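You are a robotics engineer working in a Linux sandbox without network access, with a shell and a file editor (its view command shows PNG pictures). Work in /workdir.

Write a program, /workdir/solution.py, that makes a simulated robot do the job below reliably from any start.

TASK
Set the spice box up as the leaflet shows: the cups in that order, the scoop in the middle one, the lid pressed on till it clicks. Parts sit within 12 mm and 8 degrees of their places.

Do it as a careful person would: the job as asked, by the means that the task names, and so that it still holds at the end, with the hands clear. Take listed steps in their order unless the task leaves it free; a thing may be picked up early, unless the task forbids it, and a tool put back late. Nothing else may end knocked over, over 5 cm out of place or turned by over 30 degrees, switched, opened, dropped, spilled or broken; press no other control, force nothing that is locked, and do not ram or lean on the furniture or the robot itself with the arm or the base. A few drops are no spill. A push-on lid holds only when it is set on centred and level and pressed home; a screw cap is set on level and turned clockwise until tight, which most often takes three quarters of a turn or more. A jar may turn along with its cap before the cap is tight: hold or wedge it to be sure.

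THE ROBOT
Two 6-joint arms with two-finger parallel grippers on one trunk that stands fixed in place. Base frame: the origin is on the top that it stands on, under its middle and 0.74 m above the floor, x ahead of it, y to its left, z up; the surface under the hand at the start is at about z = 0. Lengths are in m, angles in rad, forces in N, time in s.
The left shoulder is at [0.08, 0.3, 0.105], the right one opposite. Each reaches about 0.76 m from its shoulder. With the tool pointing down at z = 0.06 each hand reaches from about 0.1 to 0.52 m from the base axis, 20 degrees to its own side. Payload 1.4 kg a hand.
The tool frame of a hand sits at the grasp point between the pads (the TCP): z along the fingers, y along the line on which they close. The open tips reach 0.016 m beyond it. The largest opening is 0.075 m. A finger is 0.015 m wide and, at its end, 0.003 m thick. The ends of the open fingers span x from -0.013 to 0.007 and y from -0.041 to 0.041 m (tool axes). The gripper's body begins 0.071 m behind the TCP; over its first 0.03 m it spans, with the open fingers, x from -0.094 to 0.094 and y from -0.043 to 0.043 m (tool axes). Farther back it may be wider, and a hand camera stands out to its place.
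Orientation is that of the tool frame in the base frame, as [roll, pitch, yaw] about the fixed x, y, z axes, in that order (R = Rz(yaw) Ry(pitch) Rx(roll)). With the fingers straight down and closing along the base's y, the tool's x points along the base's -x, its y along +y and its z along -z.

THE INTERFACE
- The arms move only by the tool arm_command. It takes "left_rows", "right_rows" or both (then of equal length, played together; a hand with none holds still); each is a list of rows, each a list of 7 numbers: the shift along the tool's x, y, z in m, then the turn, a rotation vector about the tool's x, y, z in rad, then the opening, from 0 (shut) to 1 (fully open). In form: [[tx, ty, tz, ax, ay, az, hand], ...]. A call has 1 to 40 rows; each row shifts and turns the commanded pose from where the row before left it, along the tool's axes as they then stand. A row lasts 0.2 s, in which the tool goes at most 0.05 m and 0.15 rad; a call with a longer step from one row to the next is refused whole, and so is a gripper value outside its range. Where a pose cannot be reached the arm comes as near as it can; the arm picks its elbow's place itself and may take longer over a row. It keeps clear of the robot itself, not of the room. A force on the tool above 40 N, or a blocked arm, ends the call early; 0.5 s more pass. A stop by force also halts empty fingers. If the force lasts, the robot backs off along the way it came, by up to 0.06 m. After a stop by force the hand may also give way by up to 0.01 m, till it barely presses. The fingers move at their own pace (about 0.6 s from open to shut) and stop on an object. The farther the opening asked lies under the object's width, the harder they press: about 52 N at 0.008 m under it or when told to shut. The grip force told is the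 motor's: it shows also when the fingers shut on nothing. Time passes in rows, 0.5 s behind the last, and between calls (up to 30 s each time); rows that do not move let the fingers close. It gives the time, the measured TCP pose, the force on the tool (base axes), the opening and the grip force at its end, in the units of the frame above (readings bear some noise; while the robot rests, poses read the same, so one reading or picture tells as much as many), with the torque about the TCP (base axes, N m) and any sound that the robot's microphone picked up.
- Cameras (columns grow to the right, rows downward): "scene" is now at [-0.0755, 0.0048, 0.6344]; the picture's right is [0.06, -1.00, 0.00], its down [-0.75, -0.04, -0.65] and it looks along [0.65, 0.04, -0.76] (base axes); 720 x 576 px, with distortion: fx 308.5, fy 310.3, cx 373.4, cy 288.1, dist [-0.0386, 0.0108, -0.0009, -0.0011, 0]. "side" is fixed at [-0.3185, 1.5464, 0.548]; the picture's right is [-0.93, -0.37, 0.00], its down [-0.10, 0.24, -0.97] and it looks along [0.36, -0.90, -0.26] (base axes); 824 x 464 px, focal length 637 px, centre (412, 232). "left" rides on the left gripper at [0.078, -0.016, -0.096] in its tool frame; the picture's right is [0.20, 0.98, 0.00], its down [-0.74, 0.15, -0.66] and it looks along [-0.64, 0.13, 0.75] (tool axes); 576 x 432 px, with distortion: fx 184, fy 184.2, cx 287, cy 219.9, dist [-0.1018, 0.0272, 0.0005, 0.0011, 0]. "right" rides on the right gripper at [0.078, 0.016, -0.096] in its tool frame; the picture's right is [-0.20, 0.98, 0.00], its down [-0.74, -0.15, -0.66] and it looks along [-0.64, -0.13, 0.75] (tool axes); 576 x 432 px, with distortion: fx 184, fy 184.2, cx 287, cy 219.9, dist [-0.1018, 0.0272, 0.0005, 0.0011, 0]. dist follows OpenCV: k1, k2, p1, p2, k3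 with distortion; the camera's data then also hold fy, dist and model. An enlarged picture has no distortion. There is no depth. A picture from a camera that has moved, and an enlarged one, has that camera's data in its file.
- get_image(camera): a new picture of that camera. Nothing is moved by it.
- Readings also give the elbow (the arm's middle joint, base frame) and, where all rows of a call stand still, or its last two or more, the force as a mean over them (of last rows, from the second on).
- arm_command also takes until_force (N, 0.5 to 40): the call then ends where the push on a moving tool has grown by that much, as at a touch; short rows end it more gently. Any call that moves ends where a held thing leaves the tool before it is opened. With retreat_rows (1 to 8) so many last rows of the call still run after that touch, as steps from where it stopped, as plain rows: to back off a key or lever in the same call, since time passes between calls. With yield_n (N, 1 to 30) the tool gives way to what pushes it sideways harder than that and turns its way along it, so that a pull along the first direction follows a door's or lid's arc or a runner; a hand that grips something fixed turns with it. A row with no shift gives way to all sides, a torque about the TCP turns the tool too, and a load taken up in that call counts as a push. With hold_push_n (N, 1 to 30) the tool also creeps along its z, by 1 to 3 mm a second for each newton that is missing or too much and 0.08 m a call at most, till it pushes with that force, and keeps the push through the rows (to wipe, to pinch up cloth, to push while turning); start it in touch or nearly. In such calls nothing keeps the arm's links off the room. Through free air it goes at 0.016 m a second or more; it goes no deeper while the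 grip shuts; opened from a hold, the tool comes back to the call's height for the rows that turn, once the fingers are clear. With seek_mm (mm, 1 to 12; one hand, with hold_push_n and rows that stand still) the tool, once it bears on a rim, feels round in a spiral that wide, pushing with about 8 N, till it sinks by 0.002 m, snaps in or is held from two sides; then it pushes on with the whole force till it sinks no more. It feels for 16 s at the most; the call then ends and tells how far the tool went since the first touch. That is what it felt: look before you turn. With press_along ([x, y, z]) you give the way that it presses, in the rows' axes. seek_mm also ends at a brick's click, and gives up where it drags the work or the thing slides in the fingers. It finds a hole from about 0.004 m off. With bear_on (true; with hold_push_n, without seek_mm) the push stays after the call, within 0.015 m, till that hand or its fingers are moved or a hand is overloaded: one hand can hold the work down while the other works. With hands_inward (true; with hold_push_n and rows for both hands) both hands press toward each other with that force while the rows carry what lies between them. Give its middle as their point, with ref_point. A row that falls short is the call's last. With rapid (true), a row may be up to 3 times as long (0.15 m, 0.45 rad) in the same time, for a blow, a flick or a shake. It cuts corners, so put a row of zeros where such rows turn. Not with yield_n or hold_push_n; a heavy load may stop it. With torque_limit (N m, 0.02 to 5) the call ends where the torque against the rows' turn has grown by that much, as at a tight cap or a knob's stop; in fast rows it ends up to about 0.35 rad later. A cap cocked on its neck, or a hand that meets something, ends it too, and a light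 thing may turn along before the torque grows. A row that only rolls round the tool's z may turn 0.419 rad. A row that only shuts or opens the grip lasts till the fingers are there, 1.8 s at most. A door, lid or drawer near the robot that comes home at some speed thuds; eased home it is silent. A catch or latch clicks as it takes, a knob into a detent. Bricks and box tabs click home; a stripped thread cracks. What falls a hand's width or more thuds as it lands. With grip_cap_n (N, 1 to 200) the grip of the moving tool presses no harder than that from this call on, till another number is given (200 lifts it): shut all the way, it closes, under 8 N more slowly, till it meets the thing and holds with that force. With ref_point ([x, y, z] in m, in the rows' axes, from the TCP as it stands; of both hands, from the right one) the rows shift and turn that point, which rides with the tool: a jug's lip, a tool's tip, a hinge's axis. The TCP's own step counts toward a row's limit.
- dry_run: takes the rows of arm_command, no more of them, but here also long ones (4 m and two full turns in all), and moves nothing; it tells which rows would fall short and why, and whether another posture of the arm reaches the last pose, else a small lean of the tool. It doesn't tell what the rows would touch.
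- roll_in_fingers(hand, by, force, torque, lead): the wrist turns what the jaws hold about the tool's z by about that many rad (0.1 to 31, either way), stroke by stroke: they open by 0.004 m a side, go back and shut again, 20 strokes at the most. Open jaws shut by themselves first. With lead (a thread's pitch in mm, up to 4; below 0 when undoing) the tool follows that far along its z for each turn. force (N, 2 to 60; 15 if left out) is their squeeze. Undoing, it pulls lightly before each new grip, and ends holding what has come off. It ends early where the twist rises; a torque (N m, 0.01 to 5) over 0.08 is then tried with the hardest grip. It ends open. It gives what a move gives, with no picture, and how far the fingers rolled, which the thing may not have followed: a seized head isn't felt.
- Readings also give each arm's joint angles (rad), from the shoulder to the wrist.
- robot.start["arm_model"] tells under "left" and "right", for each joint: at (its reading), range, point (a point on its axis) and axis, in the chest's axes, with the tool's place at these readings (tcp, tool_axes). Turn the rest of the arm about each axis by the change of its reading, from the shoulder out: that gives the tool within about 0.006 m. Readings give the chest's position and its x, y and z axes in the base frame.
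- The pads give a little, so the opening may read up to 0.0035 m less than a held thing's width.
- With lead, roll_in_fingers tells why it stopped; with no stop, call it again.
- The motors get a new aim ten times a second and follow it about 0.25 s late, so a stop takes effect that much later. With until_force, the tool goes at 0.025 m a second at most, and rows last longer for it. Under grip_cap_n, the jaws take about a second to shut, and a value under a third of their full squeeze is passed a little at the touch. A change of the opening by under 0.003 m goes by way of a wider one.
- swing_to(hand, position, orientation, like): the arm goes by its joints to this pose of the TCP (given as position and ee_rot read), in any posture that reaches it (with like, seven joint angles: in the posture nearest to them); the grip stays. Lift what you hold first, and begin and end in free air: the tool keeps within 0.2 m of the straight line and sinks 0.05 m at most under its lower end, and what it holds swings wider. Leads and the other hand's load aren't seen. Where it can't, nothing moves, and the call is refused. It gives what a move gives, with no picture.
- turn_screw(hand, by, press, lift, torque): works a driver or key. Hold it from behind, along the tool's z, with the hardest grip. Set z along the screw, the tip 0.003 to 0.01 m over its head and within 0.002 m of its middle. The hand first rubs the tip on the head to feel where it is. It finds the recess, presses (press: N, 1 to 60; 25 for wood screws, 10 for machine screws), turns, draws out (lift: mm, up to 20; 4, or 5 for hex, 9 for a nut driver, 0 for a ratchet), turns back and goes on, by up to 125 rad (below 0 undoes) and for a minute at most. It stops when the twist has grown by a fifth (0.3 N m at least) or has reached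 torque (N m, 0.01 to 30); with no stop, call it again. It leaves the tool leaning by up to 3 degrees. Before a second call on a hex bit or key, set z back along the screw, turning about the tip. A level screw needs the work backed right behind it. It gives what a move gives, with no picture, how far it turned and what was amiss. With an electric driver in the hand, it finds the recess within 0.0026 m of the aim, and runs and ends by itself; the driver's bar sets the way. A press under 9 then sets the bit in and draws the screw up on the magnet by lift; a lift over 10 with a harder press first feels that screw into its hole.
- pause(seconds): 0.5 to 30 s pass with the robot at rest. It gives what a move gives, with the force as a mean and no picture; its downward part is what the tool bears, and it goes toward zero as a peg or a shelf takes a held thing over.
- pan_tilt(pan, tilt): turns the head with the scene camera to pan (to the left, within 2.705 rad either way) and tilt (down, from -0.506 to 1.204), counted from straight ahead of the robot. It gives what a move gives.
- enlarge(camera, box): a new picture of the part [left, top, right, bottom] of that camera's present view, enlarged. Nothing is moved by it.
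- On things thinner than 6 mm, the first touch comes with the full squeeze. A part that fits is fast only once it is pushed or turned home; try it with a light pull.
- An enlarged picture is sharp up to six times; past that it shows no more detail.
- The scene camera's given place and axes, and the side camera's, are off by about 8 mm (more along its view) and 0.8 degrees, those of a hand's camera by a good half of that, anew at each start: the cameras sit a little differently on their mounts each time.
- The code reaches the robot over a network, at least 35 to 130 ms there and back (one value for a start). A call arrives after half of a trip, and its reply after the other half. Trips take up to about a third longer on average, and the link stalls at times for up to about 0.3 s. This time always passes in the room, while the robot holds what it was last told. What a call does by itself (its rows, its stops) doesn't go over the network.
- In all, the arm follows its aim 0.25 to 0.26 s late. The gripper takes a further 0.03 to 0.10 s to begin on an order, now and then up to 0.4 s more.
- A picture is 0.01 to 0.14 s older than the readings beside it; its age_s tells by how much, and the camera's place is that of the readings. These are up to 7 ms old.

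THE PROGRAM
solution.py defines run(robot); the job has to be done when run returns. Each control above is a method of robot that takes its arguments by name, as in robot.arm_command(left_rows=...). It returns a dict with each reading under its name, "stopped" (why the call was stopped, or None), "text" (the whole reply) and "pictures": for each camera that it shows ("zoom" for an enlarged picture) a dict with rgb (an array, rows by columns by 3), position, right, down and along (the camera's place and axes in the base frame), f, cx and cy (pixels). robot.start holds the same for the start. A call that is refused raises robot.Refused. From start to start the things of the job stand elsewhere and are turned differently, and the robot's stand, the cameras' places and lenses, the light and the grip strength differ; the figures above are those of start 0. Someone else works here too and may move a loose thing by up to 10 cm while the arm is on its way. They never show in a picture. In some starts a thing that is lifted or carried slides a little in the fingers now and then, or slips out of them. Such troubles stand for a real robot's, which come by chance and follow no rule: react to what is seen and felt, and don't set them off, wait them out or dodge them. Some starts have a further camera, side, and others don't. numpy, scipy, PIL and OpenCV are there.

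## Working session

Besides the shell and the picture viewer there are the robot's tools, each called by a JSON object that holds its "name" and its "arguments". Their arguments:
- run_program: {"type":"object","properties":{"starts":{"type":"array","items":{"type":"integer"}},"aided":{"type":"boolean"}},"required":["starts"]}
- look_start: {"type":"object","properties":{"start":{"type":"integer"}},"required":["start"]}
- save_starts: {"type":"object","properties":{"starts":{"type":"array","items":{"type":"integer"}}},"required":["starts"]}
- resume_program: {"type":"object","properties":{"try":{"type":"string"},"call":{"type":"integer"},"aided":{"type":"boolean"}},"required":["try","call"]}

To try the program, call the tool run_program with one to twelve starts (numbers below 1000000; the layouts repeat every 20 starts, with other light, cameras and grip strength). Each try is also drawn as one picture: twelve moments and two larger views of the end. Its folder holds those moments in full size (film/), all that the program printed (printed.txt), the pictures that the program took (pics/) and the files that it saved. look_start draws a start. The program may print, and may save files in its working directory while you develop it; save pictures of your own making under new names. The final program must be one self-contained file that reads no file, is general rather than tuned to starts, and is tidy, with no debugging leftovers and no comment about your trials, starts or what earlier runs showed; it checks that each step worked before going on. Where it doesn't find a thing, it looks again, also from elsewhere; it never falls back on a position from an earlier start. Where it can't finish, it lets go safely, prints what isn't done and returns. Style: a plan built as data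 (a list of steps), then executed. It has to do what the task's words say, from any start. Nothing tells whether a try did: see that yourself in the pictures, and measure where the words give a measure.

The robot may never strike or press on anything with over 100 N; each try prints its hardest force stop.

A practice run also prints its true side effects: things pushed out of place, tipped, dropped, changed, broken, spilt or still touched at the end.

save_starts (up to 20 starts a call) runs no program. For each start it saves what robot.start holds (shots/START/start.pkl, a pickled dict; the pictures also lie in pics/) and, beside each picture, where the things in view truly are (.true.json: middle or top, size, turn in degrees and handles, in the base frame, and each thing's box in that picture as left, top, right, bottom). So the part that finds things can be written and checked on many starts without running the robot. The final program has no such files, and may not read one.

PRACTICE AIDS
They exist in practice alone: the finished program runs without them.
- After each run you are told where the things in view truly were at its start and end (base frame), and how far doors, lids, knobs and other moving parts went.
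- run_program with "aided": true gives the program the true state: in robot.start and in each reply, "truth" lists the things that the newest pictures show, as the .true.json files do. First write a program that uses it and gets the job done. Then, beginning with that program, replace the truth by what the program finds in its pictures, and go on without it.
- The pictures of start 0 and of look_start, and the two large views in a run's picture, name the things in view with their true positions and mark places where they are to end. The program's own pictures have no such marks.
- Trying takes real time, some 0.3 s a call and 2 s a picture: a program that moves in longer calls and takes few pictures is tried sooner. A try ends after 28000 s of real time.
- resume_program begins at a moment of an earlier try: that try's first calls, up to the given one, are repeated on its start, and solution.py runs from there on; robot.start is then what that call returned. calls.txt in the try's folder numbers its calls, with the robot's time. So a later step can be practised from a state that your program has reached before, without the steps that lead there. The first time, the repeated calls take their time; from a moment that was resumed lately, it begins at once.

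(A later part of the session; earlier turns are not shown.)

```bash
cd /workdir; cat src/b_view_solids.py src/e_survey.py
```

```text
# How a fallen cup may come to rest: on its side or on its head, each also propped up by something.
TUMBLES = [turn(slant * heading(yaw)) for slant, count in ((1.2, 16), (np.pi / 2, 24), (2.9, 6), (np.pi, 1))
           for yaw in np.arange(count) * 2 * np.pi / count]


def hoop(radius, z, count=40):
    """An upright circle, with tangents that run anticlockwise."""
    return circle(z * UP, UP, radius, count)


def stroke(a, b, count):
    return np.linspace(a, b, count + 2)[1:-1], np.tile(unit(np.subtract(b, a)), (count, 1))


def flanks(eye, radius, top, bottom, count):
    """The two straight edges of an upright cylinder."""
    spread = np.arccos(min(radius / max(length(eye[:2]), 1e-6), 1.0))
    return [stroke(*(radius * heading(bearing(eye) + side * spread) + z * UP for z in (top, bottom)[::side]), count)
            for side in (-1, 1)]


def passing(eye, points, z):
    """Where the lines of sight to the points pass a height."""
    return points + (eye - points) * (z - points[:, 2:]) / (eye[2] - points[:, 2:])


def radial(points):
    return np.linalg.norm(points[..., :2], axis=-1)


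def only(curve, keep):
    return curve[0][keep], curve[1][keep]


def joined(curves):
    return tuple(np.vstack(part) for part in zip(*curves))


def scoop_edges(eye):
    """The edges of the scoop that show from a point.  Its x runs along the handle, its z out of the bowl."""
    def in_sight(points):
        x, y, _ = passing(eye, points, 0.0).T
        return (x < 0) | (x > HANDLE_END) | (np.abs(y) > HANDLE_HALF + 0.0005)
    outer, foot = hoop(BOWL, 0.0), hoop(BOWL - BOWL_TAPER, -BOWL_FOOT)
    floor = hoop(BOWL - BOWL_WALL - BOWL_TAPER, -BOWL_DEPTH)
    curves = [hoop(BOWL - BOWL_WALL, 0.0), only(outer, in_sight(outer[0]))]
    if eye[2] > 0:
        curves.append(only(floor, radial(passing(eye, floor[0], 0.0)) < BOWL - 2 * BOWL_WALL))
        curves.append(only(foot, (((eye - foot[0]) * foot[0])[:, :2].sum(1) > 0) & in_sight(foot[0])
                           & (radial(passing(eye, foot[0], 0.0)) > BOWL + BOWL_WALL)))
    root, end, half = BOWL + BOWL_WALL, HANDLE_END - HANDLE_BEVEL, HANDLE_HALF - HANDLE_BEVEL
    corners = np.array([[root, -half, 0], [end, -half, 0], [end, half, 0], [root, half, 0]])
    for a, b, count in zip(corners, corners[1:], (16, 8, 16)):
        out = unit(np.cross(b - a, eye - a)) * np.sign(eye[2])
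        edge = HANDLE_BEVEL * out - (HANDLE_BEVEL if out[2] > 0 else HANDLE_THICK - HANDLE_BEVEL) * UP
        curves.append(stroke(a + edge, b + edge, count))
    return joined(curves)


def knob_edges(eye):
    """The outline of the lid's knob from a point; its top is at the origin."""
    top, upper = hoop(KNOB - KNOB_BEVEL, 0.0), hoop(KNOB, -KNOB_BEVEL)
    lower, neck = hoop(KNOB, -KNOB_HEAD), hoop(KNOB_NECK, -KNOB_HEIGHT)
    facing = [((eye - points) * points)[:, :2].sum(1) > 0 for points, _ in (upper, lower)]
    over = radial(passing(eye, top[0], -KNOB_BEVEL))
    curves = [only(top, (over > KNOB) & ~facing[0]), only(upper, (over < KNOB) & ~facing[0]),
              only(lower, facing[1] & (radial(passing(eye, lower[0], -KNOB_HEIGHT)) > KNOB_NECK + 0.001)),
              only(neck, facing[1] & (radial(passing(eye, neck[0], -KNOB_HEAD)) > KNOB + 0.0005))]
    return joined(curves + flanks(eye, KNOB, -KNOB_BEVEL, -KNOB_HEAD, 5))


def tin_edges(eye):
    """The outer edge of the tin's rim, and the near side of its foot."""
    foot = hoop(TIN_RIM, 0.001 - TIN_HEIGHT, 64)
    return joined([hoop(TIN_RIM + RIM_WIDTH / 2, 0.0, 64), only(foot, ((eye - foot[0]) * foot[0])[:, :2].sum(1) > 0)])


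def cup_edges(eye):
    """The edges of a cup that show from a point on any side of it.  Its middle is at the origin, its open end up."""
    top = CUP_HEIGHT / 2
    curves = flanks(eye, CUP_WALL, top, -top, 9) if radial(eye) > CUP_WALL else []
    for radius, z in ((CUP_RADIUS, top), (CUP_FOOT, 0.001 - top)):
        points, tangents = hoop(radius, z)
        sights = unit(eye - points)
        shown = ((sights * points)[:, :2].sum(1) > 0) | (np.sign(z) * sights[:, 2] > 0.15)
        curves.append(only((points, tangents), shown & (np.abs((sights * tangents).sum(1)) < 0.85)))
    if unit(eye - top * UP)[2] > 0.15:
        spice = hoop(CUP_FOOT, top - SPICE_DEPTH)
        curves.append(only(spice, radial(passing(eye, spice[0], top)) < CUP_FOOT - 0.002))
    return joined(curves)


def fit_solid(view, detector, edges, guess, spread, reaches):
    """Fits the edges of a rigid thing to a picture; spread is how far it may lie from the guess (m and rad)."""
    def moved(x):
        return guess.carrying(Solid(x[:3], turn(x[3:])))

    def model(x):
        pose = moved(x)
        return pose.at(points), tangents @ pose.axes.T

    x = np.zeros(6)
    for stage in (reaches, (1, 1)):
        points, tangents = edges(moved(x).own(view.place))
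        x, seen = fit_curve(view, detector, model, x, spread, np.zeros(6), stage)
    response = detector(*view.outline(*model(x)))
    return moved(x)._replace(seen=(seen * np.sqrt(np.clip(response / 25, 0, 1))).mean())


def slid(view, pose, shift):
    """A pose moved across the line of sight by so many pixels."""
    return pose._replace(centre=view.place + view.ray(view.pixel(pose.centre) + shift) * length(pose.centre - view.place))


def goldness(image):
    gold = (image[..., :2].min(-1) - image[..., 2]) / (image.max(-1) + 12)
    return np.clip((gold - 0.17) / 0.12, 0, 1)


def scoop_seeds(view, guess, search):
    """Poses in which the scoop would cover what is golden within search (m) of a point."""
    scale, slants = view.scale(guess), np.radians([-60, -40, -20, 0, 20, 40, 60])
    gold = blur(goldness(view.image), 0.0007 * scale)
    inside = np.vstack([hoop(0.009, 0.0, 10)[0], hoop(0.004, 0.0, 4)[0],
                        stroke([BOWL, 0, 0], [HANDLE_END, 0, 0], 8)[0]])
    outside = np.vstack([only(hoop(BOWL + 0.003, 0.0, 14), hoop(1, 0, 14)[0][:, 0] < 0.7)[0], [[HANDLE_END + 0.003, 0, 0]]]
                        + [stroke([0.016, y, 0], [HANDLE_END, y, 0], 4)[0] for y in (-0.0075, 0.0075)])
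    cells = guess + np.array([[x, y, 0] for x in ticks(search, 0.002) for y in ticks(search, 0.002)])
    bowls = sample(blur(gold, 0.005 * scale), view.pixel(cells))
    cells = cells[bowls >= 0.75 * bowls.max()]
    cells = cells[::len(cells) // 150 + 1]
    attitudes = Rotation.from_euler("ZYX", list(itertools.product(ticks(np.pi, 0.17)[1:], slants[1:-1], slants))).as_matrix()
    points = np.einsum("aij,pj->api", attitudes, np.vstack([inside, outside]))
    values = np.array([sample(gold, view.pixel(cell + points)) for cell in cells])
    scores = values[..., :len(inside)].mean(-1) - values[..., len(inside):].mean(-1)
    scores += 0.05 * attitudes[:, 2, 2] - (attitudes[:, :, 2] @ unit(view.place - guess) < 0.2)
    seeds = np.hstack([cells[scores.argmax(0)], 0.012 * attitudes[:, :, 2], 0.012 * attitudes[:, :, 0]])
    level = np.where(attitudes[:, 2, 2] > 0.99, scores.max(0), -np.inf)
    chosen = peaks(seeds, scores.max(0), 0.005, 16) + peaks(seeds, level, 0.001, 4)
    return [Solid(seeds[i, :3], attitudes[i]) for i in chosen]


def find_scoop(view, guess, search, slant):
    """Looks for the scoop within search (m) and slant (rad) of a guess."""
    scale = view.scale(guess.centre)
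    detector = Edges(view.image, max(0.0006 * scale, 1.8))

    def merit(fit):
        return fit.seen - (4 * (fit.centre - guess.centre)[2] / length(guess.centre - view.place)) ** 2

    def fitted(starts, reaches):
        fits = [fit_solid(view, detector, scoop_edges, start, [0.01] * 3 + [0.3] * 3, reaches) for start in starts]
        return [fit if fit.normal @ guess.normal > np.cos(slant + 0.1) and fit.normal @ unit(view.place - fit.centre) > 0.1
                else fit._replace(seen=0.0) for fit in fits]

    def refined(best):
        for _ in range(4):
            sight = best.centre - view.place
            mirrored = (np.eye(3) - 2 * np.outer(unit(sight), unit(sight))) @ best.axes * [1, 1, -1]
            nudges = [np.zeros(3)] + [0.2 * sign * axis for sign in (-1, 1) for axis in np.eye(3)[:2]]
            starts = [Solid(best.centre + far * sight, axes @ turn(nudge))
                      for far in (-0.13, -0.07, 0, 0.07) for nudge in nudges for axes in (best.axes, mirrored)]
            starts += [best._replace(axes=best.axes @ turn(angle * UP)) for angle in ticks(0.4, 0.05)]
            better = max(fitted(starts, (2, 1.5, 1)), key=merit)
            if merit(better) <= merit(best):
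                break
            best = better
        return best

    points, tangents = scoop_edges(guess.own(view.place))
    outline = view.outline(guess.at(points), tangents @ guess.axes.T)
    starts = [slid(view, guess, best_shift(Edges(view.image, 0.002 * scale), *outline, search * scale)[0])]
    starts += scoop_seeds(view, guess.centre, search) if slant > 0.5 else [guess]
    fits = fitted([start._replace(centre=start.centre + far * (start.centre - view.place))
                   for start in starts for far in (-0.07, -0.035, 0.0, 0.05)], (4, 3, 2, 1))
    attitudes = np.array([fit.axes.ravel() for fit in fits])
    return max((refined(fits[i]) for i in peaks(attitudes, list(map(merit, fits)), 0.5, 2 if slant > 0.5 else 1)), key=merit)


def find_knob(view, guess, search, slant):
    """Looks for the lid's dark knob within search (m) and slant (rad) of a guess."""
    scale = view.scale(guess.centre)
    detector = Steps(60 * np.log(view.image.sum(-1) + 30), max(0.0006 * scale, 1.8))
    rough = Steps(detector.image, 0.002 * scale)
    points, tangents = knob_edges(guess.own(view.place))
    fits = []
    for far in (-0.1, 0, 0.1):
        start = guess._replace(centre=guess.centre + far * (guess.centre - view.place))
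        shift, _ = best_shift(rough, *view.outline(start.at(points), tangents @ guess.axes.T), search * scale)
        fits.append(fit_solid(view, detector, knob_edges, slid(view, start, shift), [0.01] * 3 + [slant, slant, 1e-6],
                              (5, 4, 3, 2, 1)))
    return max(fits, key=lambda fit: fit.seen)


def find_cup(view, guess, search, slant):
    return find_ring(view, guess, CUP_RIM, search, 0.7 * search, slant)


def find_fallen(view, guess, search, slant):
    """Looks for a cup that lies or stands on its head, within search (m) and slant (rad) of a guess."""
    def merit(fit):
        evidence = (fit.seen - 0.4) * len(cup_edges(fit.own(view.place))[0]) * (fit.slant > TOPPLED)
        return evidence + 0.5 * fit.normal @ guess.normal - (30 * (fit.centre - guess.centre)[2] / length(sight)) ** 2

    def fitted(starts):
        return [fit_solid(view, detector, cup_edges, start, [0.01] * 3 + [0.2, 0.2, 1e-6], (4, 3, 2, 1)) for start in starts]

    scale, sight = view.scale(guess.centre), guess.centre - view.place
    width = max(0.001 * scale, 1.8)
    rough, detector, seeds = Edges(view.image, 0.004 * scale), Edges(0.5 * width * view.image, width), []
    for pose in (guess._replace(axes=axes) for axes in TUMBLES if axes[:, 2] @ guess.normal >= np.cos(slant)):
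        points, tangents = cup_edges(pose.own(view.place))
        shift, score = best_shift(rough, *view.outline(pose.at(points), tangents @ pose.axes.T), search * scale)
        seeds.append(slid(view, pose, shift)._replace(seen=score))
    best = max(fitted(seed._replace(centre=seed.centre + far * sight) for far in (-0.05, 0, 0.05)
                      for seed in sorted(seeds, key=lambda seed: -seed.seen)[:16]), key=merit)
    return max([best] + fitted(Solid(best.centre + far * sight, best.axes @ end_up) for far in (-0.06, -0.03, 0, 0.03, 0.06)
                               for end_up in (np.eye(3), FINGERS_DOWN)), key=merit)

# ---------------------------------------------------------------- looking over the table

CELL = 0.001
TABLE = np.stack(np.meshgrid(np.arange(0.0, 0.7, CELL), np.arange(-0.76, 0.7, CELL), [0.0], indexing="ij"), -1)[:, :, 0]
TILES = [[left, top, left + 0.4, top + 0.4] for left in (0.0, 0.3, 0.6) for top in (0.2, 0.52)]


def from_above(views, images, z):
    """The images laid on a level plane; where several show a cell, the one that has it nearest its middle."""
    plan, best = None, np.zeros(TABLE.shape[:2])
    for view, image in zip(views, images):
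        coarse = view.pixel(TABLE[::10, ::10] + [4.5 * CELL, 4.5 * CELL, z]).astype(np.float32)
        pixels = cv2.resize(coarse, None, fx=10, fy=10, interpolation=cv2.INTER_LINEAR)
        inset = np.minimum(pixels, view.size - 1 - pixels).min(-1)
        part = sample(image, pixels)
        plan = np.zeros_like(part) if plan is None else plan
        plan[inset > best], best = part[inset > best], np.maximum(best, inset)
    return plan


def shifted(plan, vector):
    matrix = np.array([[1, 0, -vector[1] / CELL], [0, 1, -vector[0] / CELL]])
    return cv2.warpAffine(plan, matrix, plan.shape[1::-1], borderMode=cv2.BORDER_REPLICATE)


def ridges(plan, way):
    return plan - np.maximum(shifted(plan, 0.003 * way), shifted(plan, -0.003 * way))


def colour_steps(plan, way):
    return np.linalg.norm(shifted(plan, 0.0015 * way) - shifted(plan, -0.0015 * way), axis=2) / 2


def ring_scores(plan, radius, marks=ridges):
    """How well a ring of marks fits around each cell."""
    scores = np.zeros(plan.shape[:2], np.float32)
    for way in map(heading, np.arange(24) * np.pi / 24):
        line = blur(np.sqrt(np.clip(marks(plan, way), 0, 20)), 30 * radius)
        scores += shifted(line, radius * way) + shifted(line, -radius * way)
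    return scores / 48


def spice_colour(view, top):
    """The colour of what a cup holds."""
    points = top + np.vstack([hoop(radius, -SPICE_DEPTH, 24)[0] for radius in (0.005, 0.01, 0.015, 0.02)])
    in_sight = radial(passing(view.place, points, top[2]) - top) < 0.021
    return np.median(sample(view.image, view.pixel(points[in_sight])), 0)


def spot_scores(plan, inner, outer):
    """By how much each cell stands out from its surroundings on nearly all sides."""
    plan = blur(plan, inner / CELL)
    around = np.sort([shifted(plan, outer * heading(angle)) for angle in np.arange(8) * np.pi / 4], 0)
    return plan - around[-2]


def tray_tint(image):
    """How blue or teal a picture is."""
    return (image[..., 1:].mean(2) - image[..., 0]) / (image.max(2) + 12)


def colour_code(colour):
    red, green, blue = np.log(np.add(colour, 4.0))
    return np.array([red - green, blue - green, 0.35 * green])


class Survey:
    """One look over the table with the head's camera."""

    def __init__(self, robot, leaflet):
        self.robot = robot
        self.whole = View(robot.get_image(camera="scene")["pictures"]["scene"])
        self.tiles = [self.enlarge([int(value) for value in np.tile(self.whole.size, 2) * tile]) for tile in TILES]
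        self.whiteness = self.plan(lambda image: image.min(2), TIN_HEIGHT - 0.004)
        self.leaflet = leaflet or self.find_leaflet()

    def enlarge(self, box):
        return View(self.robot.enlarge(camera="scene", box=box)["pictures"]["zoom"])

    def zoom(self, centre, radius):
        return self.enlarge(box_around(self.whole, circle(centre, UP, radius)[0], 4))

    def tile(self, point):
        return max(self.tiles, key=lambda view: np.minimum(view.pixel(point), view.size - view.pixel(point)).min())

    def plan(self, measure, z):
        return from_above(self.tiles, [measure(view.image) for view in self.tiles], z)

    def best_cells(self, scores, z, apart, count):
        """The places of the highest peaks of a plan, but for those in the leaflet's drawings."""
        tops = (scores == cv2.dilate(scores, np.ones((15, 15)))) & (scores > 0)
        points = TABLE[tops] + z * UP
        points = points[peaks(points, scores[tops], apart, 4 * count)] if tops.any() else []
        return list(filter(self.is_open, points))[:count]

    def is_open(self, point):
        """Whether a point lies clear of the leaflet, and the leaflet leaves the view of it free."""
        return not self.leaflet or from_leaflet(np.linspace(point, self.whole.place, 100), self.leaflet) > point[2] / 2

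    def cup_rim(self, point):
        """The rim at a point, from a closer look if there is a doubt."""
        found = find_ring(self.tile(point), Solid(point), CUP_RIM, 0.003, 0.0, 0.01, trust=0.003)
        if 0.35 < found.seen < 0.9:
            view = self.zoom(point, CUP_RIM + 0.02)
            level, leaning = (find_ring(view, Solid(point), CUP_RIM, search, 0.0, slant, trust=trust)
                              for search, slant, trust in ((0.003, 0.01, 0.003), (0.008, 0.3, 0.01)))
            found = leaning if leaning.seen > max(level.seen + 0.15, 0.75) else level
        found = self.lowered(found, point[2])
        return found if found.slant > LEVEL else found.upright()

    def cup_outline(self, point):
        """The rim at a point, from the outline of the whole cup."""
        view, half = self.tile(point), CUP_HEIGHT / 2 * UP
        detector, starts = Edges(view.image, 2.0), [Solid(point - half + [x, 0, 0]) for x in ticks(0.004, 0.002)]
        body = max((fit_solid(view, detector, cup_edges, start, [0.003] * 3 + [0.01, 0.01, 1e-6], (2, 1)) for start in starts),
                   key=lambda fit: fit.seen)
        return self.lowered(Solid(body.centre + half, seen=body.seen + 0.06), point[2])

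    def lowered(self, found, z):
        """A pose moved along the line of sight to the height that it is known to have."""
        return found._replace(centre=passing(self.whole.place, found.centre[None], z)[0])

    def tin(self, lid):
        """The tin, by its bright rim and its outline.  Where the lid lies, more of them must show."""
        fits = []
        for point in self.best_cells(ring_scores(self.whiteness, TIN_RIM), TIN_HEIGHT, 0.03, 3):
            view = self.tile(point)
            rim = find_ring(view, Solid(point), TIN_RIM, 0.016, 0.0, 0.01, trust=0.003).upright()
            body = fit_solid(view, Edges(view.image, 2.0), tin_edges, rim, [0.003] * 3 + [0.01, 0.01, 1e-6], (2, 1))
            doubt = 0.15 if lid and radial(lid.centre - rim.centre) < 0.06 else 0.0
            fits.append(self.lowered(rim, TIN_HEIGHT)._replace(seen=(rim.seen + body.seen) / 2 - doubt))
        log("  survey tin", np.array([fit.seen for fit in fits]))
        return {"tin": fit for fit in sorted(fits, key=lambda fit: fit.seen) if fit.seen > 0.45}

    def find_leaflet(self):
        """The middle of the white board's foot; its x points back, the way it leans."""
        side, rise = np.array([0, LEAFLET_HALF, 0]), 0.12 * np.array([np.tan(LEAFLET_LEAN), 0, 1])
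        points, tangents = joined([stroke(rise - side, -side, 12), stroke(-side, side, 30), stroke(side, side + rise, 12)])
        whiteness = 60 * np.log(self.whole.image.min(2) + 30)
        cells, trials = TABLE[400:650:5, 300:1100:5].reshape(-1, 3), []
        for yaw in ticks(0.16, 0.02):
            axes = turn(yaw * UP)
            pixels = self.whole.pixel(cells[:, None] + points @ axes.T)
            normals = self.whole.outline(cells.mean(0) + points @ axes.T, tangents @ axes.T)[1]
            scores = np.sqrt(np.clip(Steps(whiteness, 4)(pixels, normals) / 25, 0, 1)).mean(1)
            trials.append(Solid(cells[np.argmax(scores)], axes, scores.max()))
        best = max(trials, key=lambda trial: trial.seen)
        return best if best.seen > 0.6 else None

    def cups(self, names, dull):
        """The cups that show, told apart by their colours.  Those with a dull rim show by their outline."""
        z, scores = CUP_HEIGHT + TRAY_FLOOR / 2, ring_scores(self.whiteness, CUP_RIM)
        if dull:
            scores += ring_scores(self.plan(np.asarray, z), CUP_WALL, colour_steps)
        points = self.best_cells(scores, z, 0.045, 15 if dull else 10)
        rims = [rim for rim in map(self.cup_outline if dull else self.cup_rim, points) if rim.seen > 0.62]
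        costs = np.array([[length(colour_code(spice_colour(self.whole, rim.centre)) - colour_code(COLOURS[name]))
                           + 0.6 * (1 - rim.seen) for rim in rims] + [0.5] * len(names) for name in names])
        log("  survey cups", np.array([r.seen for r in rims]), np.array([costs[i, j] for i, j in zip(*linear_sum_assignment(costs))]))
        return {names[i]: rims[j] for i, j in zip(*linear_sum_assignment(costs)) if j < len(rims)}

    def fallen_cups(self, first):
        """What looks like a cup on its side or on its head, where the table has changed since the first look."""
        now, before = (from_above([view], [np.log(view.image + 20)], CUP_RADIUS) for view in (self.whole, first.whole))
        change = blur(np.minimum(np.abs(blur(now - before, 1.5)).mean(2), 0.2), 0.016 / CELL) * (TABLE[..., 0] > 0.07)
        fits = [find_fallen(self.zoom(point, 0.08), Solid(point), 0.03, np.pi)
                for point in self.best_cells(change * (change > 0.08), CUP_RADIUS, 0.03, 20)]
        log("  survey fallen", *["%.2f %s t%.0f" % (f.seen, np.round(f.centre, 3), np.degrees(f.slant)) for f in sorted(fits, key=lambda fit: -fit.seen)[:4]])
        return [self.lowered(fit, CUP_RADIUS) for fit in sorted(fits, key=lambda fit: -fit.seen)
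                if fit.seen > 0.58 and abs(fit.centre[2] - CUP_RADIUS) < 0.04]

    def lid(self):
        z = TRAY_FLOOR + LID_HEIGHT
        darkness = self.plan(lambda image: -np.log(image.max(2) + 10), z - 0.011)
        fits = [find_knob(self.tile(point), Solid(point), 0.025, 0.02)
                for point in self.best_cells(spot_scores(darkness, 0.006, 0.04), z, 0.04, 14)]
        for fit in sorted(fits, key=lambda fit: -fit.seen)[:3]:
            found = find_knob(self.zoom(fit.centre, 0.05), self.lowered(fit, z), 0.01, 0.05)
            log("  survey lid", fit.seen, found.seen, found.centre)
            if found.seen > 0.68 and abs(found.centre[2] - z) < 0.07:
                return {"lid": self.lowered(found, z).upright()}
        return {}

    def scoop(self, cups):
        z = SCOOP_HEIGHT + TRAY_FLOOR / 2
        scores = spot_scores(self.plan(goldness, z), 0.005, 0.03)
        points = [point for point in self.best_cells(scores * (scores > 0.3), z, 0.04, 8)
                  if all(radial(passing(self.whole.place, point[None], cup[2]) - cup)[0] > CUP_RADIUS for cup in cups)]
        for point in points[:4]:
            found = find_scoop(self.zoom(point, 0.05), Solid(point), 0.02, 1.3)
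            log("  survey scoop", found.seen, found.centre)
            if found.seen > 0.72 and abs(found.centre[2] - z) < 0.04 and found.normal @ unit(self.whole.place - point) > 0.25:
                return {"scoop": self.lowered(found, z)}
        return {}

    def tray_rim(self, point):
        """Points along the top of a tray's rim, where it passes near a point."""
        away = radial(TABLE - point)
        tint = blur(self.plan(tray_tint, 0.008), 1) * (away < 0.075)
        patches = cv2.findContours(np.uint8(tint > max(0.25, 0.65 * tint.max())), cv2.RETR_EXTERNAL, cv2.CHAIN_APPROX_SIMPLE)
        patches = [patch for patch in patches[0] if cv2.contourArea(patch) * CELL ** 2 > 0.0002]
        tray = np.zeros(away.shape, np.uint8)
        if patches:
            cv2.fillConvexPoly(tray, cv2.convexHull(np.vstack(patches)), 1)
        inset = cv2.distanceTransform(tray, cv2.DIST_L2, 5) * CELL
        return TABLE[(np.abs(inset - TRAY_RIM / 2) < CELL / 2) & (away < 0.055)][::2] + TRAY_HEIGHT * UP

    def bare_spots(self):
        """Places with nothing but the table top or a tray's floor around them."""
        colours = from_above([self.whole], [self.whole.image], 0.0)
        plan = np.log(colours + 10)
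        hues = blur(plan - plan.mean(2, keepdims=True), 3)
        inside = (np.abs(TABLE[..., 0] - 0.28) < 0.16) & (np.abs(TABLE[..., 1]) < 0.36)
        edges = np.abs(blur(plan, 1.5) - blur(plan, 5)).mean(2) > 0.03
        table = np.linalg.norm(hues - np.median(hues[:250][inside[:250]], 0), axis=2) < 0.12
        tray = blur(tray_tint(colours), 3) > 0.25
        room = cv2.distanceTransform(np.uint8(~edges & (table | tray)), cv2.DIST_L2, 5) * CELL * inside
        points, room = TABLE[::10, ::10].reshape(-1, 3), room[::10, ::10].ravel()
        return [points[i] for i in peaks(points, np.where(room > 0.045, room, -np.inf), 0.045, 40)]
```

```bash
cd /workdir; cat src/b_view.py; cat src/dev.py src/x_probe.py; cat build.sh
```

```text
# ---------------------------------------------------------------- pictures

class View:
    """A picture with its camera's model; place and axes may be given in any frame."""

    def __init__(self, picture, place=None, axes=None):
        self.image = np.asarray(picture["rgb"], np.float32)
        self.size = np.array(self.image.shape[1::-1])
        self.focal = np.array([picture["f"], picture.get("fy", picture["f"])], float)
        self.middle = np.array([picture["cx"], picture["cy"]], float) - 0.5
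        self.bend = np.array(picture.get("dist", np.zeros(5)), float)
        self.place = np.array(picture["position"], float) if place is None else place
        given = np.column_stack([picture["right"], picture["down"], picture["along"]])
        self.axes = proper(given) if axes is None else axes

    def _distortion(self, q):
        k1, k2, p1, p2, _ = self.bend
        x, y = q[..., 0], q[..., 1]
        r = np.minimum(x * x + y * y, 9.0)
        shift = np.stack([2 * p1 * x * y + p2 * (r + 2 * x * x), p1 * (r + 2 * y * y) + 2 * p2 * x * y], -1)
        return (1 + k1 * r + k2 * r * r)[..., None], shift

    def pixel(self, points):
        local = (points - self.place) @ self.axes
        q = local[..., :2] / np.maximum(local[..., 2:], 1e-3)
        gain, shift = self._distortion(q)
        return (q * gain + shift) * self.focal + self.middle

    def ray(self, pixels):
        q = seen = (np.asarray(pixels, float) - self.middle) / self.focal
        for _ in range(15):
            gain, shift = self._distortion(q)
            q = (seen - shift) / gain
        return unit(np.concatenate([q, np.ones_like(q[..., :1])], -1)) @ self.axes.T

    def on_level(self, pixels, z):
        rays = self.ray(pixels)
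        return self.place + rays * (z - self.place[2]) / rays[..., 2:]

    def shows(self, pixels, margin=2):
        return np.all((pixels >= margin) & (pixels <= self.size - 1 - margin), -1)

    def scale(self, point):
        """Pixels to the metre at a point."""
        across = unit(np.cross(point - self.place, self.axes[:, 1]))
        return 1e3 * length(self.pixel(point + 1e-3 * across) - self.pixel(point))

    def outline(self, points, tangents):
        """Pixels of a curve and the picture's normals to it."""
        pixels = self.pixel(points)
        t = unit(self.pixel(points + 1e-4 * tangents) - pixels)
        return pixels, np.stack([-t[..., 1], t[..., 0]], -1)


def sample(image, pixels):
    pixels = np.asarray(pixels, np.float32)
    if pixels.ndim == 2:
        return sample(image, pixels[None])[0]
    if len(pixels) > 20000:
        return np.concatenate([sample(image, part) for part in np.array_split(pixels, 2)])
    return cv2.remap(image, pixels[..., 0], pixels[..., 1], cv2.INTER_LINEAR, borderMode=cv2.BORDER_REPLICATE)


def blur(image, sigma):
    return cv2.GaussianBlur(image, (0, 0), max(sigma, 0.5))


class Steps:
    """Responds to edges at which a one-channel image rises along the normal."""

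    def __init__(self, image, width):
        self.width = width
        self.image = blur(image, 0.3 * width)

    def __call__(self, pixels, normals):
        side = 0.5 * self.width * normals
        return sample(self.image, pixels + side) - sample(self.image, pixels - side)


class Edges:
    """Responds to any change of colour along the normal."""

    def __init__(self, image, width):
        self.width = width
        image = blur(image, 0.25 * np.median(width))
        self.slopes = [cv2.Sobel(image, cv2.CV_32F, *order, scale=0.25) for order in ((1, 0), (0, 1))]

    def __call__(self, pixels, normals):
        normals = np.float32(normals)
        slope = sample(self.slopes[0], pixels) * normals[:, :1] + sample(self.slopes[1], pixels) * normals[:, 1:]
        return np.sqrt(np.einsum("...i,...i", slope, slope))


class Rims:
    """Responds to a mirroring rim: a thin bright line from afar, the innermost band of any shade from close by."""

    def __init__(self, image, width):
        self.wide = width > 2.6
        self.width = np.maximum(width, 1.8)
        self.edges = Edges(image, 0.5 * self.width)
        self.whiteness = blur(image.min(axis=2), 0.5)

    def __call__(self, pixels, normals):
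        side = 0.5 * self.width[:, None] * normals
        outer, middle, inner, within = (self.edges(pixels + k * side, normals) for k in (1, 0, -1, -3))
        left, line, right = (sample(self.whiteness, pixels + k * side) for k in (2.4, 0, -2.4))
        return np.where(self.wide, 1.5 * (np.sqrt(outer * inner) - middle) - within, line - np.maximum(left, right))


def best_shift(detector, pixels, normals, reach):
    """The shift within reach (pixels) that lays a curve best on the detector's marks, and its score."""
    pace = max(1.0, 0.6 * np.median(detector.width), reach / 30)
    shifts = np.stack(np.meshgrid(ticks(reach, pace), ticks(reach, pace)), -1).reshape(-1, 1, 2)
    scores = np.sqrt(np.clip(detector(shifts + pixels, normals), 0, 20)).mean(1)
    return shifts[np.argmax(scores), 0], scores.max()


def nearest_marks(detector, pixels, normals, reach):
    """For each point of a curve: how far along the normal the best mark lies, and its strength."""
    steps = ticks(reach + 0.125, 0.125)[:, None]
    response = detector(pixels + (steps * detector.width)[..., None] * normals, normals)
    best = np.argmax((response * (1 - 0.5 * (steps / reach) ** 2))[1:-1], 0) + 1
    a, b, c = (response[best + k, np.arange(len(best))] for k in (-1, 0, 1))
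    return (steps[best, 0] + np.clip((a - c) / (2 * np.minimum(a - 2 * b + c, -1e-6)), -0.5, 0.5) / 8) * detector.width, b


def fit_curve(view, detector, model, guess, spread, prior=None, reaches=(3, 2, 1, 1), faint=4.0):
    """Fits model(x) -> (points, tangents) to a picture.  Gives x and which points were seen."""
    x, spread = np.array(guess, float), np.array(spread, float)
    prior = x.copy() if prior is None else np.array(prior, float)
    for reach in reaches:
        pixels, normals = view.outline(*model(x))
        offsets, strength = nearest_marks(detector, pixels, normals, reach)
        marks = pixels + offsets[:, None] * normals
        trust = np.clip((strength / faint - 1) / 4, 0, 1) * view.shows(marks)
        slopes = np.stack([((view.pixel(model(x + 1e-3 * d)[0]) - pixels) * normals).sum(1) * 1e3
                           for d in np.diag(spread)], 1)
        for stage in range(7):
            miss = ((marks - view.pixel(model(x)[0])) * normals).sum(1)
            cut = max(reach * (0.9 - 0.1 * stage), 0.4) * detector.width
            weights = trust * np.maximum(1 - (miss / cut) ** 2, 0) ** 2 * 4 / cut ** 2
            normal = slopes.T @ (slopes * weights[:, None]) + np.eye(len(x))
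            x = x + spread * np.linalg.solve(normal, slopes.T @ (weights * miss) - (x - prior) / spread)
    return x, (trust > 0.1) & (np.abs(miss) < np.maximum(0.25 * detector.width, 1.0))


def ticks(reach, pace):
    count = int(reach / pace + 0.5)
    return np.arange(-count, count + 1) * reach / max(count, 1)


def peaks(points, scores, apart, count):
    """The indices of the best points that lie apart from each other."""
    chosen, scores = [], np.array(scores, float)
    while len(chosen) < count and np.isfinite(scores.max()):
        chosen.append(int(np.argmax(scores)))
        scores[np.linalg.norm(points - points[chosen[-1]], axis=1) < apart] = -np.inf
    return chosen


def find_ring(view, guess, radius, search, depth, slant, cups=(), trust=0.02, twist=1e-6):
    """Looks for a rim within search (m) across, depth (m) along its axis and slant (rad) of the guess.

    The rims of cups, given by their offsets, are fitted along with it, and may turn it by about twist (rad).
    With a small trust (m) the rim stays near the guessed depth unless the picture says otherwise.
    """
    rims = [(np.zeros(3), radius, 96)] + [(offset, CUP_RIM, 48) for offset in cups]
    points, tangents = (np.vstack(part) for part in zip(*(circle(c, UP, r, n) for c, r, n in rims)))
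    frame = guess.axes

    def model(x, every=1):
        axes = frame @ turn(x[3:])
        return guess.at(x[:3]) + points[::every] @ axes.T, tangents[::every] @ axes.T

    curve, along = model(np.zeros(6))
    pixels, normals = view.outline(curve, along)
    beside = view.pixel(curve + RIM_WIDTH * np.cross(along, guess.normal))
    widths = np.clip(np.abs(((beside - pixels) * normals).sum(1)), 0, 16)
    pace = max(0.0015, search / 10)
    rough = Edges(view.image, np.clip(1.2 * np.median(widths) * pace / RIM_WIDTH, 3, 16))
    sight = frame.T @ (guess.centre - view.place)
    steps = ticks(depth, 0.6 * pace * abs(sight[2]) / radius)
    shifts = np.array([[x, y, 0] + far * sight / sight[2] for far in steps
                       for x in ticks(search, pace) for y in ticks(search, pace)])
    seeds, scores = [], []
    for a, b in itertools.product(ticks(slant, 1.5 * pace / radius), repeat=2):
        trial = view.pixel(model(np.array([0, 0, 0, a, b, 0]), 2)[0] + (shifts @ frame.T)[:, None])
        scores.append((np.sqrt(np.minimum(rough(trial, normals[::2]), 20)) * view.shows(trial)).mean(1))
        seeds.append(np.hstack([shifts, np.tile([a, b, 0], (len(shifts), 1))]))
    seeds, detector, fits = np.vstack(seeds), Rims(view.image, widths), []
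    for index in peaks(seeds * [1, 1, 1, radius, radius, 0], np.hstack(scores), 2 * pace, 6 if search > 0.015 else 3):
        spread = [0.02, 0.02, trust, slant, slant, twist]
        fits.append(fit_curve(view, detector, model, seeds[index], spread, np.zeros(6), (4, 3, 2, 1, 1)))
    x, seen = max(fits, key=lambda fit: fit[1].sum())
    return Solid(guess.at(x[:3]), frame @ turn(x[3:]), seen.sum() / 96)

import pickle as _pickle, time as _time
np.set_printoptions(precision=2, suppress=True, linewidth=200)
_LOG = []
_OUT = open('log.txt', 'w')
_STATE = {"truth": {}, "n": 0, "t": 0}
def log(*a):
    print("[%d %.0fs]" % (_STATE["n"], _STATE["t"]), *[(np.round(x, 3) if isinstance(x, (np.ndarray, float)) else x) for x in a], flush=True, file=_OUT)
class Spy:
    def __init__(s, robot):
        s.r = robot; s.start = robot.start; s.Refused = robot.Refused
        _STATE["truth"] = {t["name"]: t for t in robot.start.get("truth", [])}
        _LOG.append(("start", {}, s.slim(robot.start)))
    def slim(s, r):
        r = dict(r)
        r["pictures"] = {c: dict(p, rgb=None) for c, p in r.get("pictures", {}).items()}
        return r
    def __getattr__(s, name):
        def call(**kw):
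            _STATE["n"] += 1
            r = getattr(s.r, name)(**kw)
            _STATE["t"] = r.get("t", _STATE["t"])
            for t in r.get("truth", []): _STATE["truth"][t["name"]] = t
            _LOG.append((name, kw, s.slim(r)))
            if r.get("stopped"): log("STOPPED", r["stopped"])
            for k in r:
                if "sound" in k or "hear" in k: log("SOUND", k, r[k])
            return r
        return call
def truth(name):
    return _STATE["truth"].get(name)
def dev_save():
    _pickle.dump(_LOG, open("log.pkl", "wb")); _pickle.dump(_POSES, open("poses.pkl", "wb"))
_NAMES = {"turmeric": "turmeric cup", "chilli": "red chilli cup", "coconut": "coconut cup", "mustard": "mustard seed cup", "pink salt": "pink salt cup",
          "cardamom": "cardamom cup", "cumin": "cumin cup", "tin": "round spice tin", "lid": "spice tin lid", "scoop": "spice scoop"}
def true_top(name):
    t = truth(_NAMES[name])
    return at_height(t["centre"], t["foot_top_z"][1])
_POSES = {}
_enlarge = Arm.enlarge
def _spy_enlarge(self, box):
    picture = _enlarge(self, box)
    _POSES[_STATE["n"]] = (self.tool[:2], self.eye)
    return picture
Arm.enlarge = _spy_enlarge
def true_pose(name):
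    t = truth(_NAMES[name])
    if not t: return None
    c = np.array(t["centre"]); h = {"tin": .05, "lid": .037, "scoop": .012}.get(name, .042)
    return c + h / 2 * UP - (0.01 * heading(np.radians(t["yaw"])) if name == "scoop" else 0), t["yaw"], t["tilt"]
def off_truth(name, pose):
    t = true_pose(name)
    if t and name in CUPS and t[2] > 50: t = (t[0] - .021 * UP, *t[1:])
    return "" if not t else "%s" % np.round((pose.centre - t[0]) * 1000).astype(int) + (" y%.0f/%.0f" % (np.degrees(pose.yaw), t[1]) if name == "scoop" else "") + (" t%.0f/%.0f" % (np.degrees(pose.slant), t[2]) if t[2] > 1 else "")
def in_tin(name):
    t = true_pose(name)
    return "" if not t else "%s tilt %d%s" % (np.round((t[0] - true_pose("tin")[0]) * 1000).astype(int), t[2], " yaw %d" % t[1] if name == "scoop" else "")
_run = run
def run(robot):
    robot = Spy(robot)
    try:
        _run(robot)
        robot.get_image(camera="scene")
        log("END", *["%s %s" % (n[:4], in_tin(n)) for n in KINDS])
    finally:
        dev_save()
#!/bin/bash
cd /workdir; cat src/[a-h]_*.py src/dev.py src/${1:-x_probe}.py > solution.py
```

```bash
cd /workdir; cat src/c_arm.py
```

```text
# ---------------------------------------------------------------- the arms

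class Chain:
    """The kinematics of one arm."""
    JOINTS = [0, 1, 3, 4, 5, 6]

    def __init__(self, model, chest):
        self.home = np.array(model["at"])[self.JOINTS]
        self.limits = np.array(model["range"])[self.JOINTS] + [0.025, -0.025]
        self.limits[2, 0] = 0.45
        self.points = np.array(model["point"])[self.JOINTS] + chest
        self.spins = unit(np.array(model["axis"])[self.JOINTS])
        self.tool = np.array(model["tcp"]) + chest, proper(np.array(model["tool_axes"]).T)
        self.foot = at_height(self.points[0], 0.0)

    def forward(self, joints):
        axes, shift = np.eye(3), np.zeros(3)
        spins, points = np.empty((6, 3)), np.empty((6, 3))
        for i in range(6):
            spins[i], points[i] = axes @ self.spins[i], axes @ self.points[i] + shift
            step = turn(spins[i] * (joints[i] - self.home[i]))
            axes, shift = step @ axes, step @ (shift - points[i]) + points[i]
        place = axes @ self.tool[0] + shift
        return place, axes @ self.tool[1], np.vstack([np.cross(spins, place - points).T, spins.T])

    def solve(self, place, axes):
        """The joints for the nearest pose that the arm reaches; the attitude gives way before the place."""
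        azimuth = bearing(place - self.foot)
        joints = self.home.copy()
        joints[0] = azimuth * self.spins[0, 2]
        joints[5] = wrap(attitude_angles(axes)[0] - azimuth) * self.spins[5, 2]
        joints = np.clip(joints, *self.limits.T)
        weights = np.array([1, 1, 1, 0.02, 0.02, 0.02])
        for _ in range(40):
            here, held, slopes = self.forward(joints)
            miss = np.r_[place - here, cv2.Rodrigues(axes @ held.T)[0].ravel()] * weights
            slopes = slopes * weights[:, None]
            for _ in range(3):
                step = np.linalg.solve(slopes.T @ slopes + 2e-6 * np.eye(6), slopes.T @ miss)
                stuck = np.abs(np.clip(joints + step, *self.limits.T) - joints) < 1e-9
                if not slopes[:, stuck].any():
                    break
                slopes[:, stuck] = 0
            if np.abs(step).max() < 2e-4:
                break
            joints = np.clip(joints + step * min(1, 0.4 / np.abs(step).max()), *self.limits.T)
        return joints

    def nearest(self, place, axes):
        return self.forward(self.solve(place, axes))[:2]

    def shortfall(self, place, axes):
        """By how much (rad) the attitude must give way; a place out of reach counts as much more."""
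        here, held = self.nearest(place, axes)
        return length(turn_vector(held @ axes.T)) + 30 * length(here - place)

    def influence(self, joints):
        """How the arm's errors shift and turn the tool: each joint's offset, the sag of three, and what is left."""
        here, home = (np.hstack([slopes, slopes[:, 1:4] * slopes[2, 1:4]])
                      for slopes in (self.forward(joints)[2], self.forward(self.home)[2]))
        here[:3] -= home[:3]
        return np.hstack([here, np.eye(6)[:, :5]])


def finger_edges(gap):
    """The outer edges and tips of both fingers as the hand's camera sees them, in tool axes."""
    lines = [([7, 1.9, 10.8], [7, 5.9, -12.9], 12), ([7, 5.9, -13.9], [7, 16.0, -38.7], 10),
             ([7, 0.2, 12.3], [7, 1.0, 12.3], 4)]
    points, tangents = [], []
    for side, (a, b, count) in itertools.product((-1, 1), lines):
        points.append((np.linspace(a, b, count) * 1e-3 + [0, gap / 2, 0]) * [1, side, 1])
        tangents.append(np.tile(unit(np.subtract(b, a)) * [side, 1, side], (count, 1)))
    return np.vstack(points), np.vstack(tangents)


class Arm:
    """One arm with its gripper and its camera.

    The readings are off by centimetres and degrees.  A Kalman filter learns their errors from
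    the rims that the camera measures: tool is its pose in the room's frame, aim in that of the readings.
    """
    ERRORS = np.array([0.015, 0.03, 0.03, 0.05, 0.03, 0.03] + [0.05] * 3 + [0.01, 0.01, 0.003] + [0.005] * 2)
    DRIFT = np.array([0.0] * 9 + [0.001] * 3 + [0.008] * 2)

    def __init__(self, robot, side):
        self.robot, self.side = robot, side
        self.chain = Chain(robot.start["arm_model"][side], np.array(robot.start["chest position"]))
        self.foot = self.chain.foot
        self.posts = np.array([self.foot + 0.1 * UP, self.foot * [1, -1, 1] + 0.4 * UP, 0.7 * UP])
        self.errors, self.doubt, self.levelled = np.zeros(len(self.ERRORS)), np.diag(self.ERRORS ** 2), False
        self.note(robot.start)
        self.aim = place, axes = self.read_pose
        self.opening, self.sounds, self.calibrated = 1.0, "", False
        self.lens = robot.start["pictures"][side]
        seen = View(self.lens)
        self.eye = axes.T @ (seen.place - place), axes.T @ seen.axes

    def note(self, reading):
        self.reading, self.gap = reading, reading[self.side + "_grip_width"]
        self.force = np.array(reading[self.side + "_ft_force"])
        self.joints = np.array(reading[self.side + "_joint angles"])[Chain.JOINTS]
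        self.read_pose = place, axes = (np.array(reading[self.side + "_position"]),
                                        Rotation.from_euler("xyz", reading[self.side + "_ee_rot"]).as_matrix())
        error = self.chain.influence(self.joints) @ self.errors
        self.tool = Solid(place + error[:3], turn(error[3:]) @ axes)

    def as_read(self, place, axes):
        """What the readings show when the tool is at a pose."""
        read = place, axes
        for _ in range(2):
            error = self.chain.influence(self.chain.solve(*read)) @ self.errors
            read = place - error[:3], turn(-error[3:]) @ axes
        return read

    def learn(self, found, known):
        """Learns from a level thing that was just measured, and whose place is known.  Gives it as it lies then."""
        seen, miss = self.tool.relative(found), known - found.centre
        slopes = self.chain.influence(self.joints)
        slopes = np.vstack([slopes[:3] + np.cross(slopes[3:].T, found.centre - self.tool.centre).T, slopes[3:5]])
        self.doubt = self.doubt + np.diag(self.DRIFT ** 2)
        across = max(0.004, 0.3 * length(miss[:2]))
        noise = np.diag(np.array([across, across, 0.002, 0.002, 0.002]) ** 2)
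        gain = self.doubt @ slopes.T @ np.linalg.inv(slopes @ self.doubt @ slopes.T + noise)
        self.errors = self.errors + gain @ np.r_[miss, np.cross(found.normal, UP)[:2]]
        self.doubt = self.doubt - gain @ slopes @ self.doubt
        self.levelled = True
        self.note(self.reading)
        return self.tool.carrying(seen)

    def rows(self, poses):
        rows, start = [], self.aim
        for place, axes in poses:
            rows.append([*(start[1].T @ (place - start[0])), *turn_vector(start[1].T @ axes), self.opening])
            start = place, axes
        return [[float(value) for value in row] for row in rows]

    def command(self, rows, **options):
        self.note(self.robot.arm_command(**{self.side + "_rows": rows}, **options))
        self.sounds += str(self.reading.get("heard", ""))
        stopped = self.reading["stopped"] or self.reading.get(self.side + " hand out of reach, approached as far as the arm can")
        if stopped:
            self.aim = self.read_pose
        return stopped

    def follow(self, poses, pace, **options):
        """Moves the aim through the poses, by pace (m) a row at most, and lets the links come to rest.

        Gives the reason if it was stopped.
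        """
        steps, last = [], self.aim
        for place, axes in (self.chain.nearest(*pose) for pose in poses):
            swing = turn_vector(axes @ last[1].T)
            count = int(max(length(place - last[0]) / pace, length(swing) / 0.14)) + 1
            steps += [(last[0] + (place - last[0]) * k / count, turn(swing * k / count) @ last[1])
                      for k in range(1, count + 1)]
            last = place, axes
        steps += [last] * SETTLING_ROWS
        for first in range(0, len(steps), 40):
            batch = steps[first:first + 40]
            stopped = self.command(self.rows(batch), **options)
            if stopped:
                return stopped
            self.aim = batch[-1]
            if length(self.aim[0] - self.read_pose[0]) > 0.03:
                self.aim = self.read_pose
                return "the arm fell short"
        return None

    def shift(self, vector, pace=0.015, **options):
        return self.follow([(self.aim[0] + vector, self.aim[1])], pace, **options)

    def edge_to(self, place, axes):
        """Moves to a pose nearby; where the robot's own body is in the way, it keeps a little farther from it."""
        stopped = self.follow([(place, axes)], 0.015)
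        for _ in range(4):
            if stopped and "robot's body" in stopped:
                step = 0.005 * unit(at_height(place - min(self.posts, key=lambda post: radial(post - place)), 0.0))
                place = place + step
                stopped = self.follow([(self.aim[0] + step, self.aim[1]), (place, axes)], 0.015)
        return stopped

    def from_posts(self, points):
        """How far points lie from the nearest of the robot's posts: the arm's own foot, the other one, the head's."""
        offsets = np.reshape(points, (-1, 1, 3)) - self.posts
        return (np.hypot(radial(offsets), np.maximum(offsets[..., 2], 0)) - [0.04, 0.045, 0.02]).min(1)

    def leeway(self, place, axes):
        """About how far the hand is from being blocked by the robot; three balls stand for its camera and its jaws."""
        balls = np.array([[0.09, np.copysign(0.02, self.eye[0][1]), -0.081], [-0.009, 0.037, -0.035], [-0.009, -0.037, -0.035]])
        return np.min(self.from_posts(place + balls @ axes.T) - [0.033, 0.05, 0.05])

    def corrected(self, point, goal, axes):
        """The aim that brings a point of the tool to its goal, if the arm trails it as it does now."""
        wanted, (place, held) = self.as_read(goal - axes @ point, axes), self.read_pose
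        place, axes = self.aim[0] + wanted[0] - place, wanted[1] @ held.T @ self.aim[1]
        reached = self.chain.nearest(place, axes)[1]
        return place + (axes - reached) @ point, reached

    def approach(self, point, goal, axes):
        """Brings a point of the tool to its goal with a run-up, so that friction and play always lie the same way."""
        aim = self.corrected(point, goal, axes)
        joints = self.chain.solve(*aim)
        way = np.ones(6)
        way[1:4] = np.sign(np.linalg.solve(self.chain.forward(joints)[2], [0, 0, -1, 0, 0, 0]))[1:4]
        before = self.chain.forward(joints - way * RUN_UP)[:2]
        stopped = self.follow([before, before, aim], 0.012)
        return self.edge_to(*aim) if stopped and "robot's body" in stopped else stopped

    def lower(self, point, goal, axes):
        """Lowers a point of the tool to its goal, or till it bears on something.  Gives by how much it stays short."""
        short = (self.tool.at(point) - goal)[2]
        for _ in range(3):
            before = short
            stopped = self.follow([self.corrected(point, goal, axes)], 0.012, until_force=TOUCH)
            short = (self.tool.at(point) - goal)[2]
            if short < 0.0015 or before - short < 0.002 or stopped and "force" not in stopped:
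                break
        return short

    def arc(self, start, end):
        """Poses from start to end that swing round the arm's foot, but no farther ahead or aside than the two."""
        def polar(place, axes):
            out = place - self.foot
            yaw, tilt, lean = attitude_angles(axes)
            return np.array([bearing(out), length(out[:2]), out[2], wrap(yaw - bearing(out)), tilt, lean])
        a, b = polar(*start), polar(*end)
        change = b - a
        way = length([change[0] * max(a[1], b[1]), change[1], change[2]])
        count = int(max(way / 0.03, length([change[0] + change[3], change[4], change[5]]) / 0.125)) + 1
        ahead = max(start[0][0], end[0][0], self.foot[0] + 0.27) - self.foot[0]
        aside = max(abs(start[0][1] - self.foot[1]), abs(end[0][1] - self.foot[1]), 0.3)
        poses = []
        for azimuth, radius, z, roll, tilt, lean in np.linspace(a, b, count + 1)[1:]:
            radius = min(radius, ahead / max(np.cos(azimuth), 1e-3), aside / max(abs(np.sin(azimuth)), 1e-3))
            poses.append((self.foot + heading(azimuth) * radius + z * UP, attitude(azimuth + roll, tilt, lean)))
        return poses

    def route(self, place, axes):
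        """The way to a pose: out of the far side and away from the foot first, into them last."""
        def gate(place, axes):
            out = at_height(place - self.foot, 0.0)
            share = min(1.0, (OPEN_GROUND - self.foot[0]) / max(out[0], 1e-3))
            return place + out * (max(share, 0.2 / length(out)) - 1), axes
        end = self.as_read(place, axes)
        stops = [self.aim, end]
        if abs(bearing(place - self.foot) - bearing(self.aim[0] - self.foot)) > 0.15:
            stops[1:1] = gate(*self.aim), gate(*end)
        return [pose for a, b in zip(stops, stops[1:]) for pose in self.arc(a, b)]

    def travel(self, place, axes, pace=0.04):
        return self.follow(self.route(place, axes), pace)

    def blocked(self, places, axes, gap):
        """At which of the places, taken in turn from above, the hand would meet the robot."""
        poses = self.route(at_height(places[0], CARRY_HEIGHT), axes)[::-3][::-1]
        poses += [self.as_read(place, axes) for place in places]
        rows = [[*row[:6], gap / FULL_GAP] for row in self.rows([self.chain.nearest(*pose) for pose in poses])]
        report = self.robot.dry_run(**{self.side + "_rows": rows}).get(self.side + " hand would fall short", "")
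        short = [int(row) for row in re.findall(r"\d+", report.split("(")[0])]
        return [row + 1 in short for row in range(len(rows))][-len(places):]

    def set_gap(self, gap, **options):
        self.opening = float(np.clip(gap / FULL_GAP, 0, 1))
        return self.command([[0, 0, 0, 0, 0, 0, self.opening]], **options)

    def drag(self, vector):
        """Wipes along a level vector with a light push."""
        place, axes = self.aim
        poses = [(place + share * vector, axes) for share in np.clip(np.linspace(-0.5, 1.3, 19), 0, 1)]
        if not self.command(self.rows(poses), hold_push_n=3, press_along=[float(value) for value in -axes[2]]):
            self.aim = at_height(place + vector, self.read_pose[0][2]), axes

    def press(self):
        """Pushes down step by step till something snaps or the push is as hard as it may be, and eases off again."""
        start = self.aim
        for _ in range(12):
            if "snap" in self.sounds or self.force[2] > PRESS or self.shift(-0.002 * UP):
                break
            log("    press", self.force, self.tool.centre * 1000, "true", in_tin("lid"))
        self.follow([start], 0.012)
        return "snap" in self.sounds

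    def placed(self, picture):
        return View(picture, self.tool.at(self.eye[0]), self.tool.axes @ self.eye[1])

    def enlarge(self, box):
        return self.robot.enlarge(camera=self.side, box=box)["pictures"]["zoom"]

    def look(self, centre, radius):
        """A picture from the hand that shows a level disc."""
        return self.placed(self.enlarge(box_around(self.placed(self.lens), circle(centre, UP, radius)[0], 4)))

    def calibrate(self):
        """Finds where the camera sits against the fingers, from their outline open and shut."""
        views, edges = [], []
        box = box_around(self.placed(self.lens), self.tool.at(finger_edges(FULL_GAP)[0]), 14)
        for gap in (0.0, FULL_GAP):
            self.set_gap(gap)
            views.append(View(self.enlarge(box), *self.eye))
            edges.append(finger_edges(self.gap))
        view = views[1]
        detector = Steps(np.linalg.norm(view.image - views[0].image, axis=2), 3.0)
        points, tangents = (np.vstack(part) for part in zip(*edges))
        trials = []
        for far in np.arange(-0.015, 0.0151, 0.003):
            along = far * unit(-view.place)
            shift, score = best_shift(detector, *view.outline(points + along, tangents), 45)
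            moved = view.place + view.ray(view.pixel(along) + shift) * length(along - view.place)
            trials.append((score, np.r_[moved, 0, 0, 0]))
        x, seen = fit_curve(view, detector, lambda x: (points @ turn(x[3:]).T + x[:3], tangents),
                            max(trials, key=lambda t: t[0])[1], [0.01] * 3 + [0.005] * 3)
        log("calibrate", self.side, x * 1000, seen.mean())
        self.calibrated = seen.mean() > 0.6
        if self.calibrated:
            self.eye = turn(-x[3:]) @ (self.eye[0] - x[:3]), turn(-x[3:]) @ self.eye[1]
        return self.calibrated


def box_around(view, points, margin):
    """A box in the picture, of the picture's own shape, that holds the points."""
    pixels = view.pixel(points)
    low, high = pixels.min(0) - margin, pixels.max(0) + margin
    size = view.size * np.clip(max((high - low) / view.size), 0.12, 1.0)
    corner = np.clip((low + high - size) / 2, 0, view.size - size)
    return [int(value) for value in (*corner, *(corner + size))]
```

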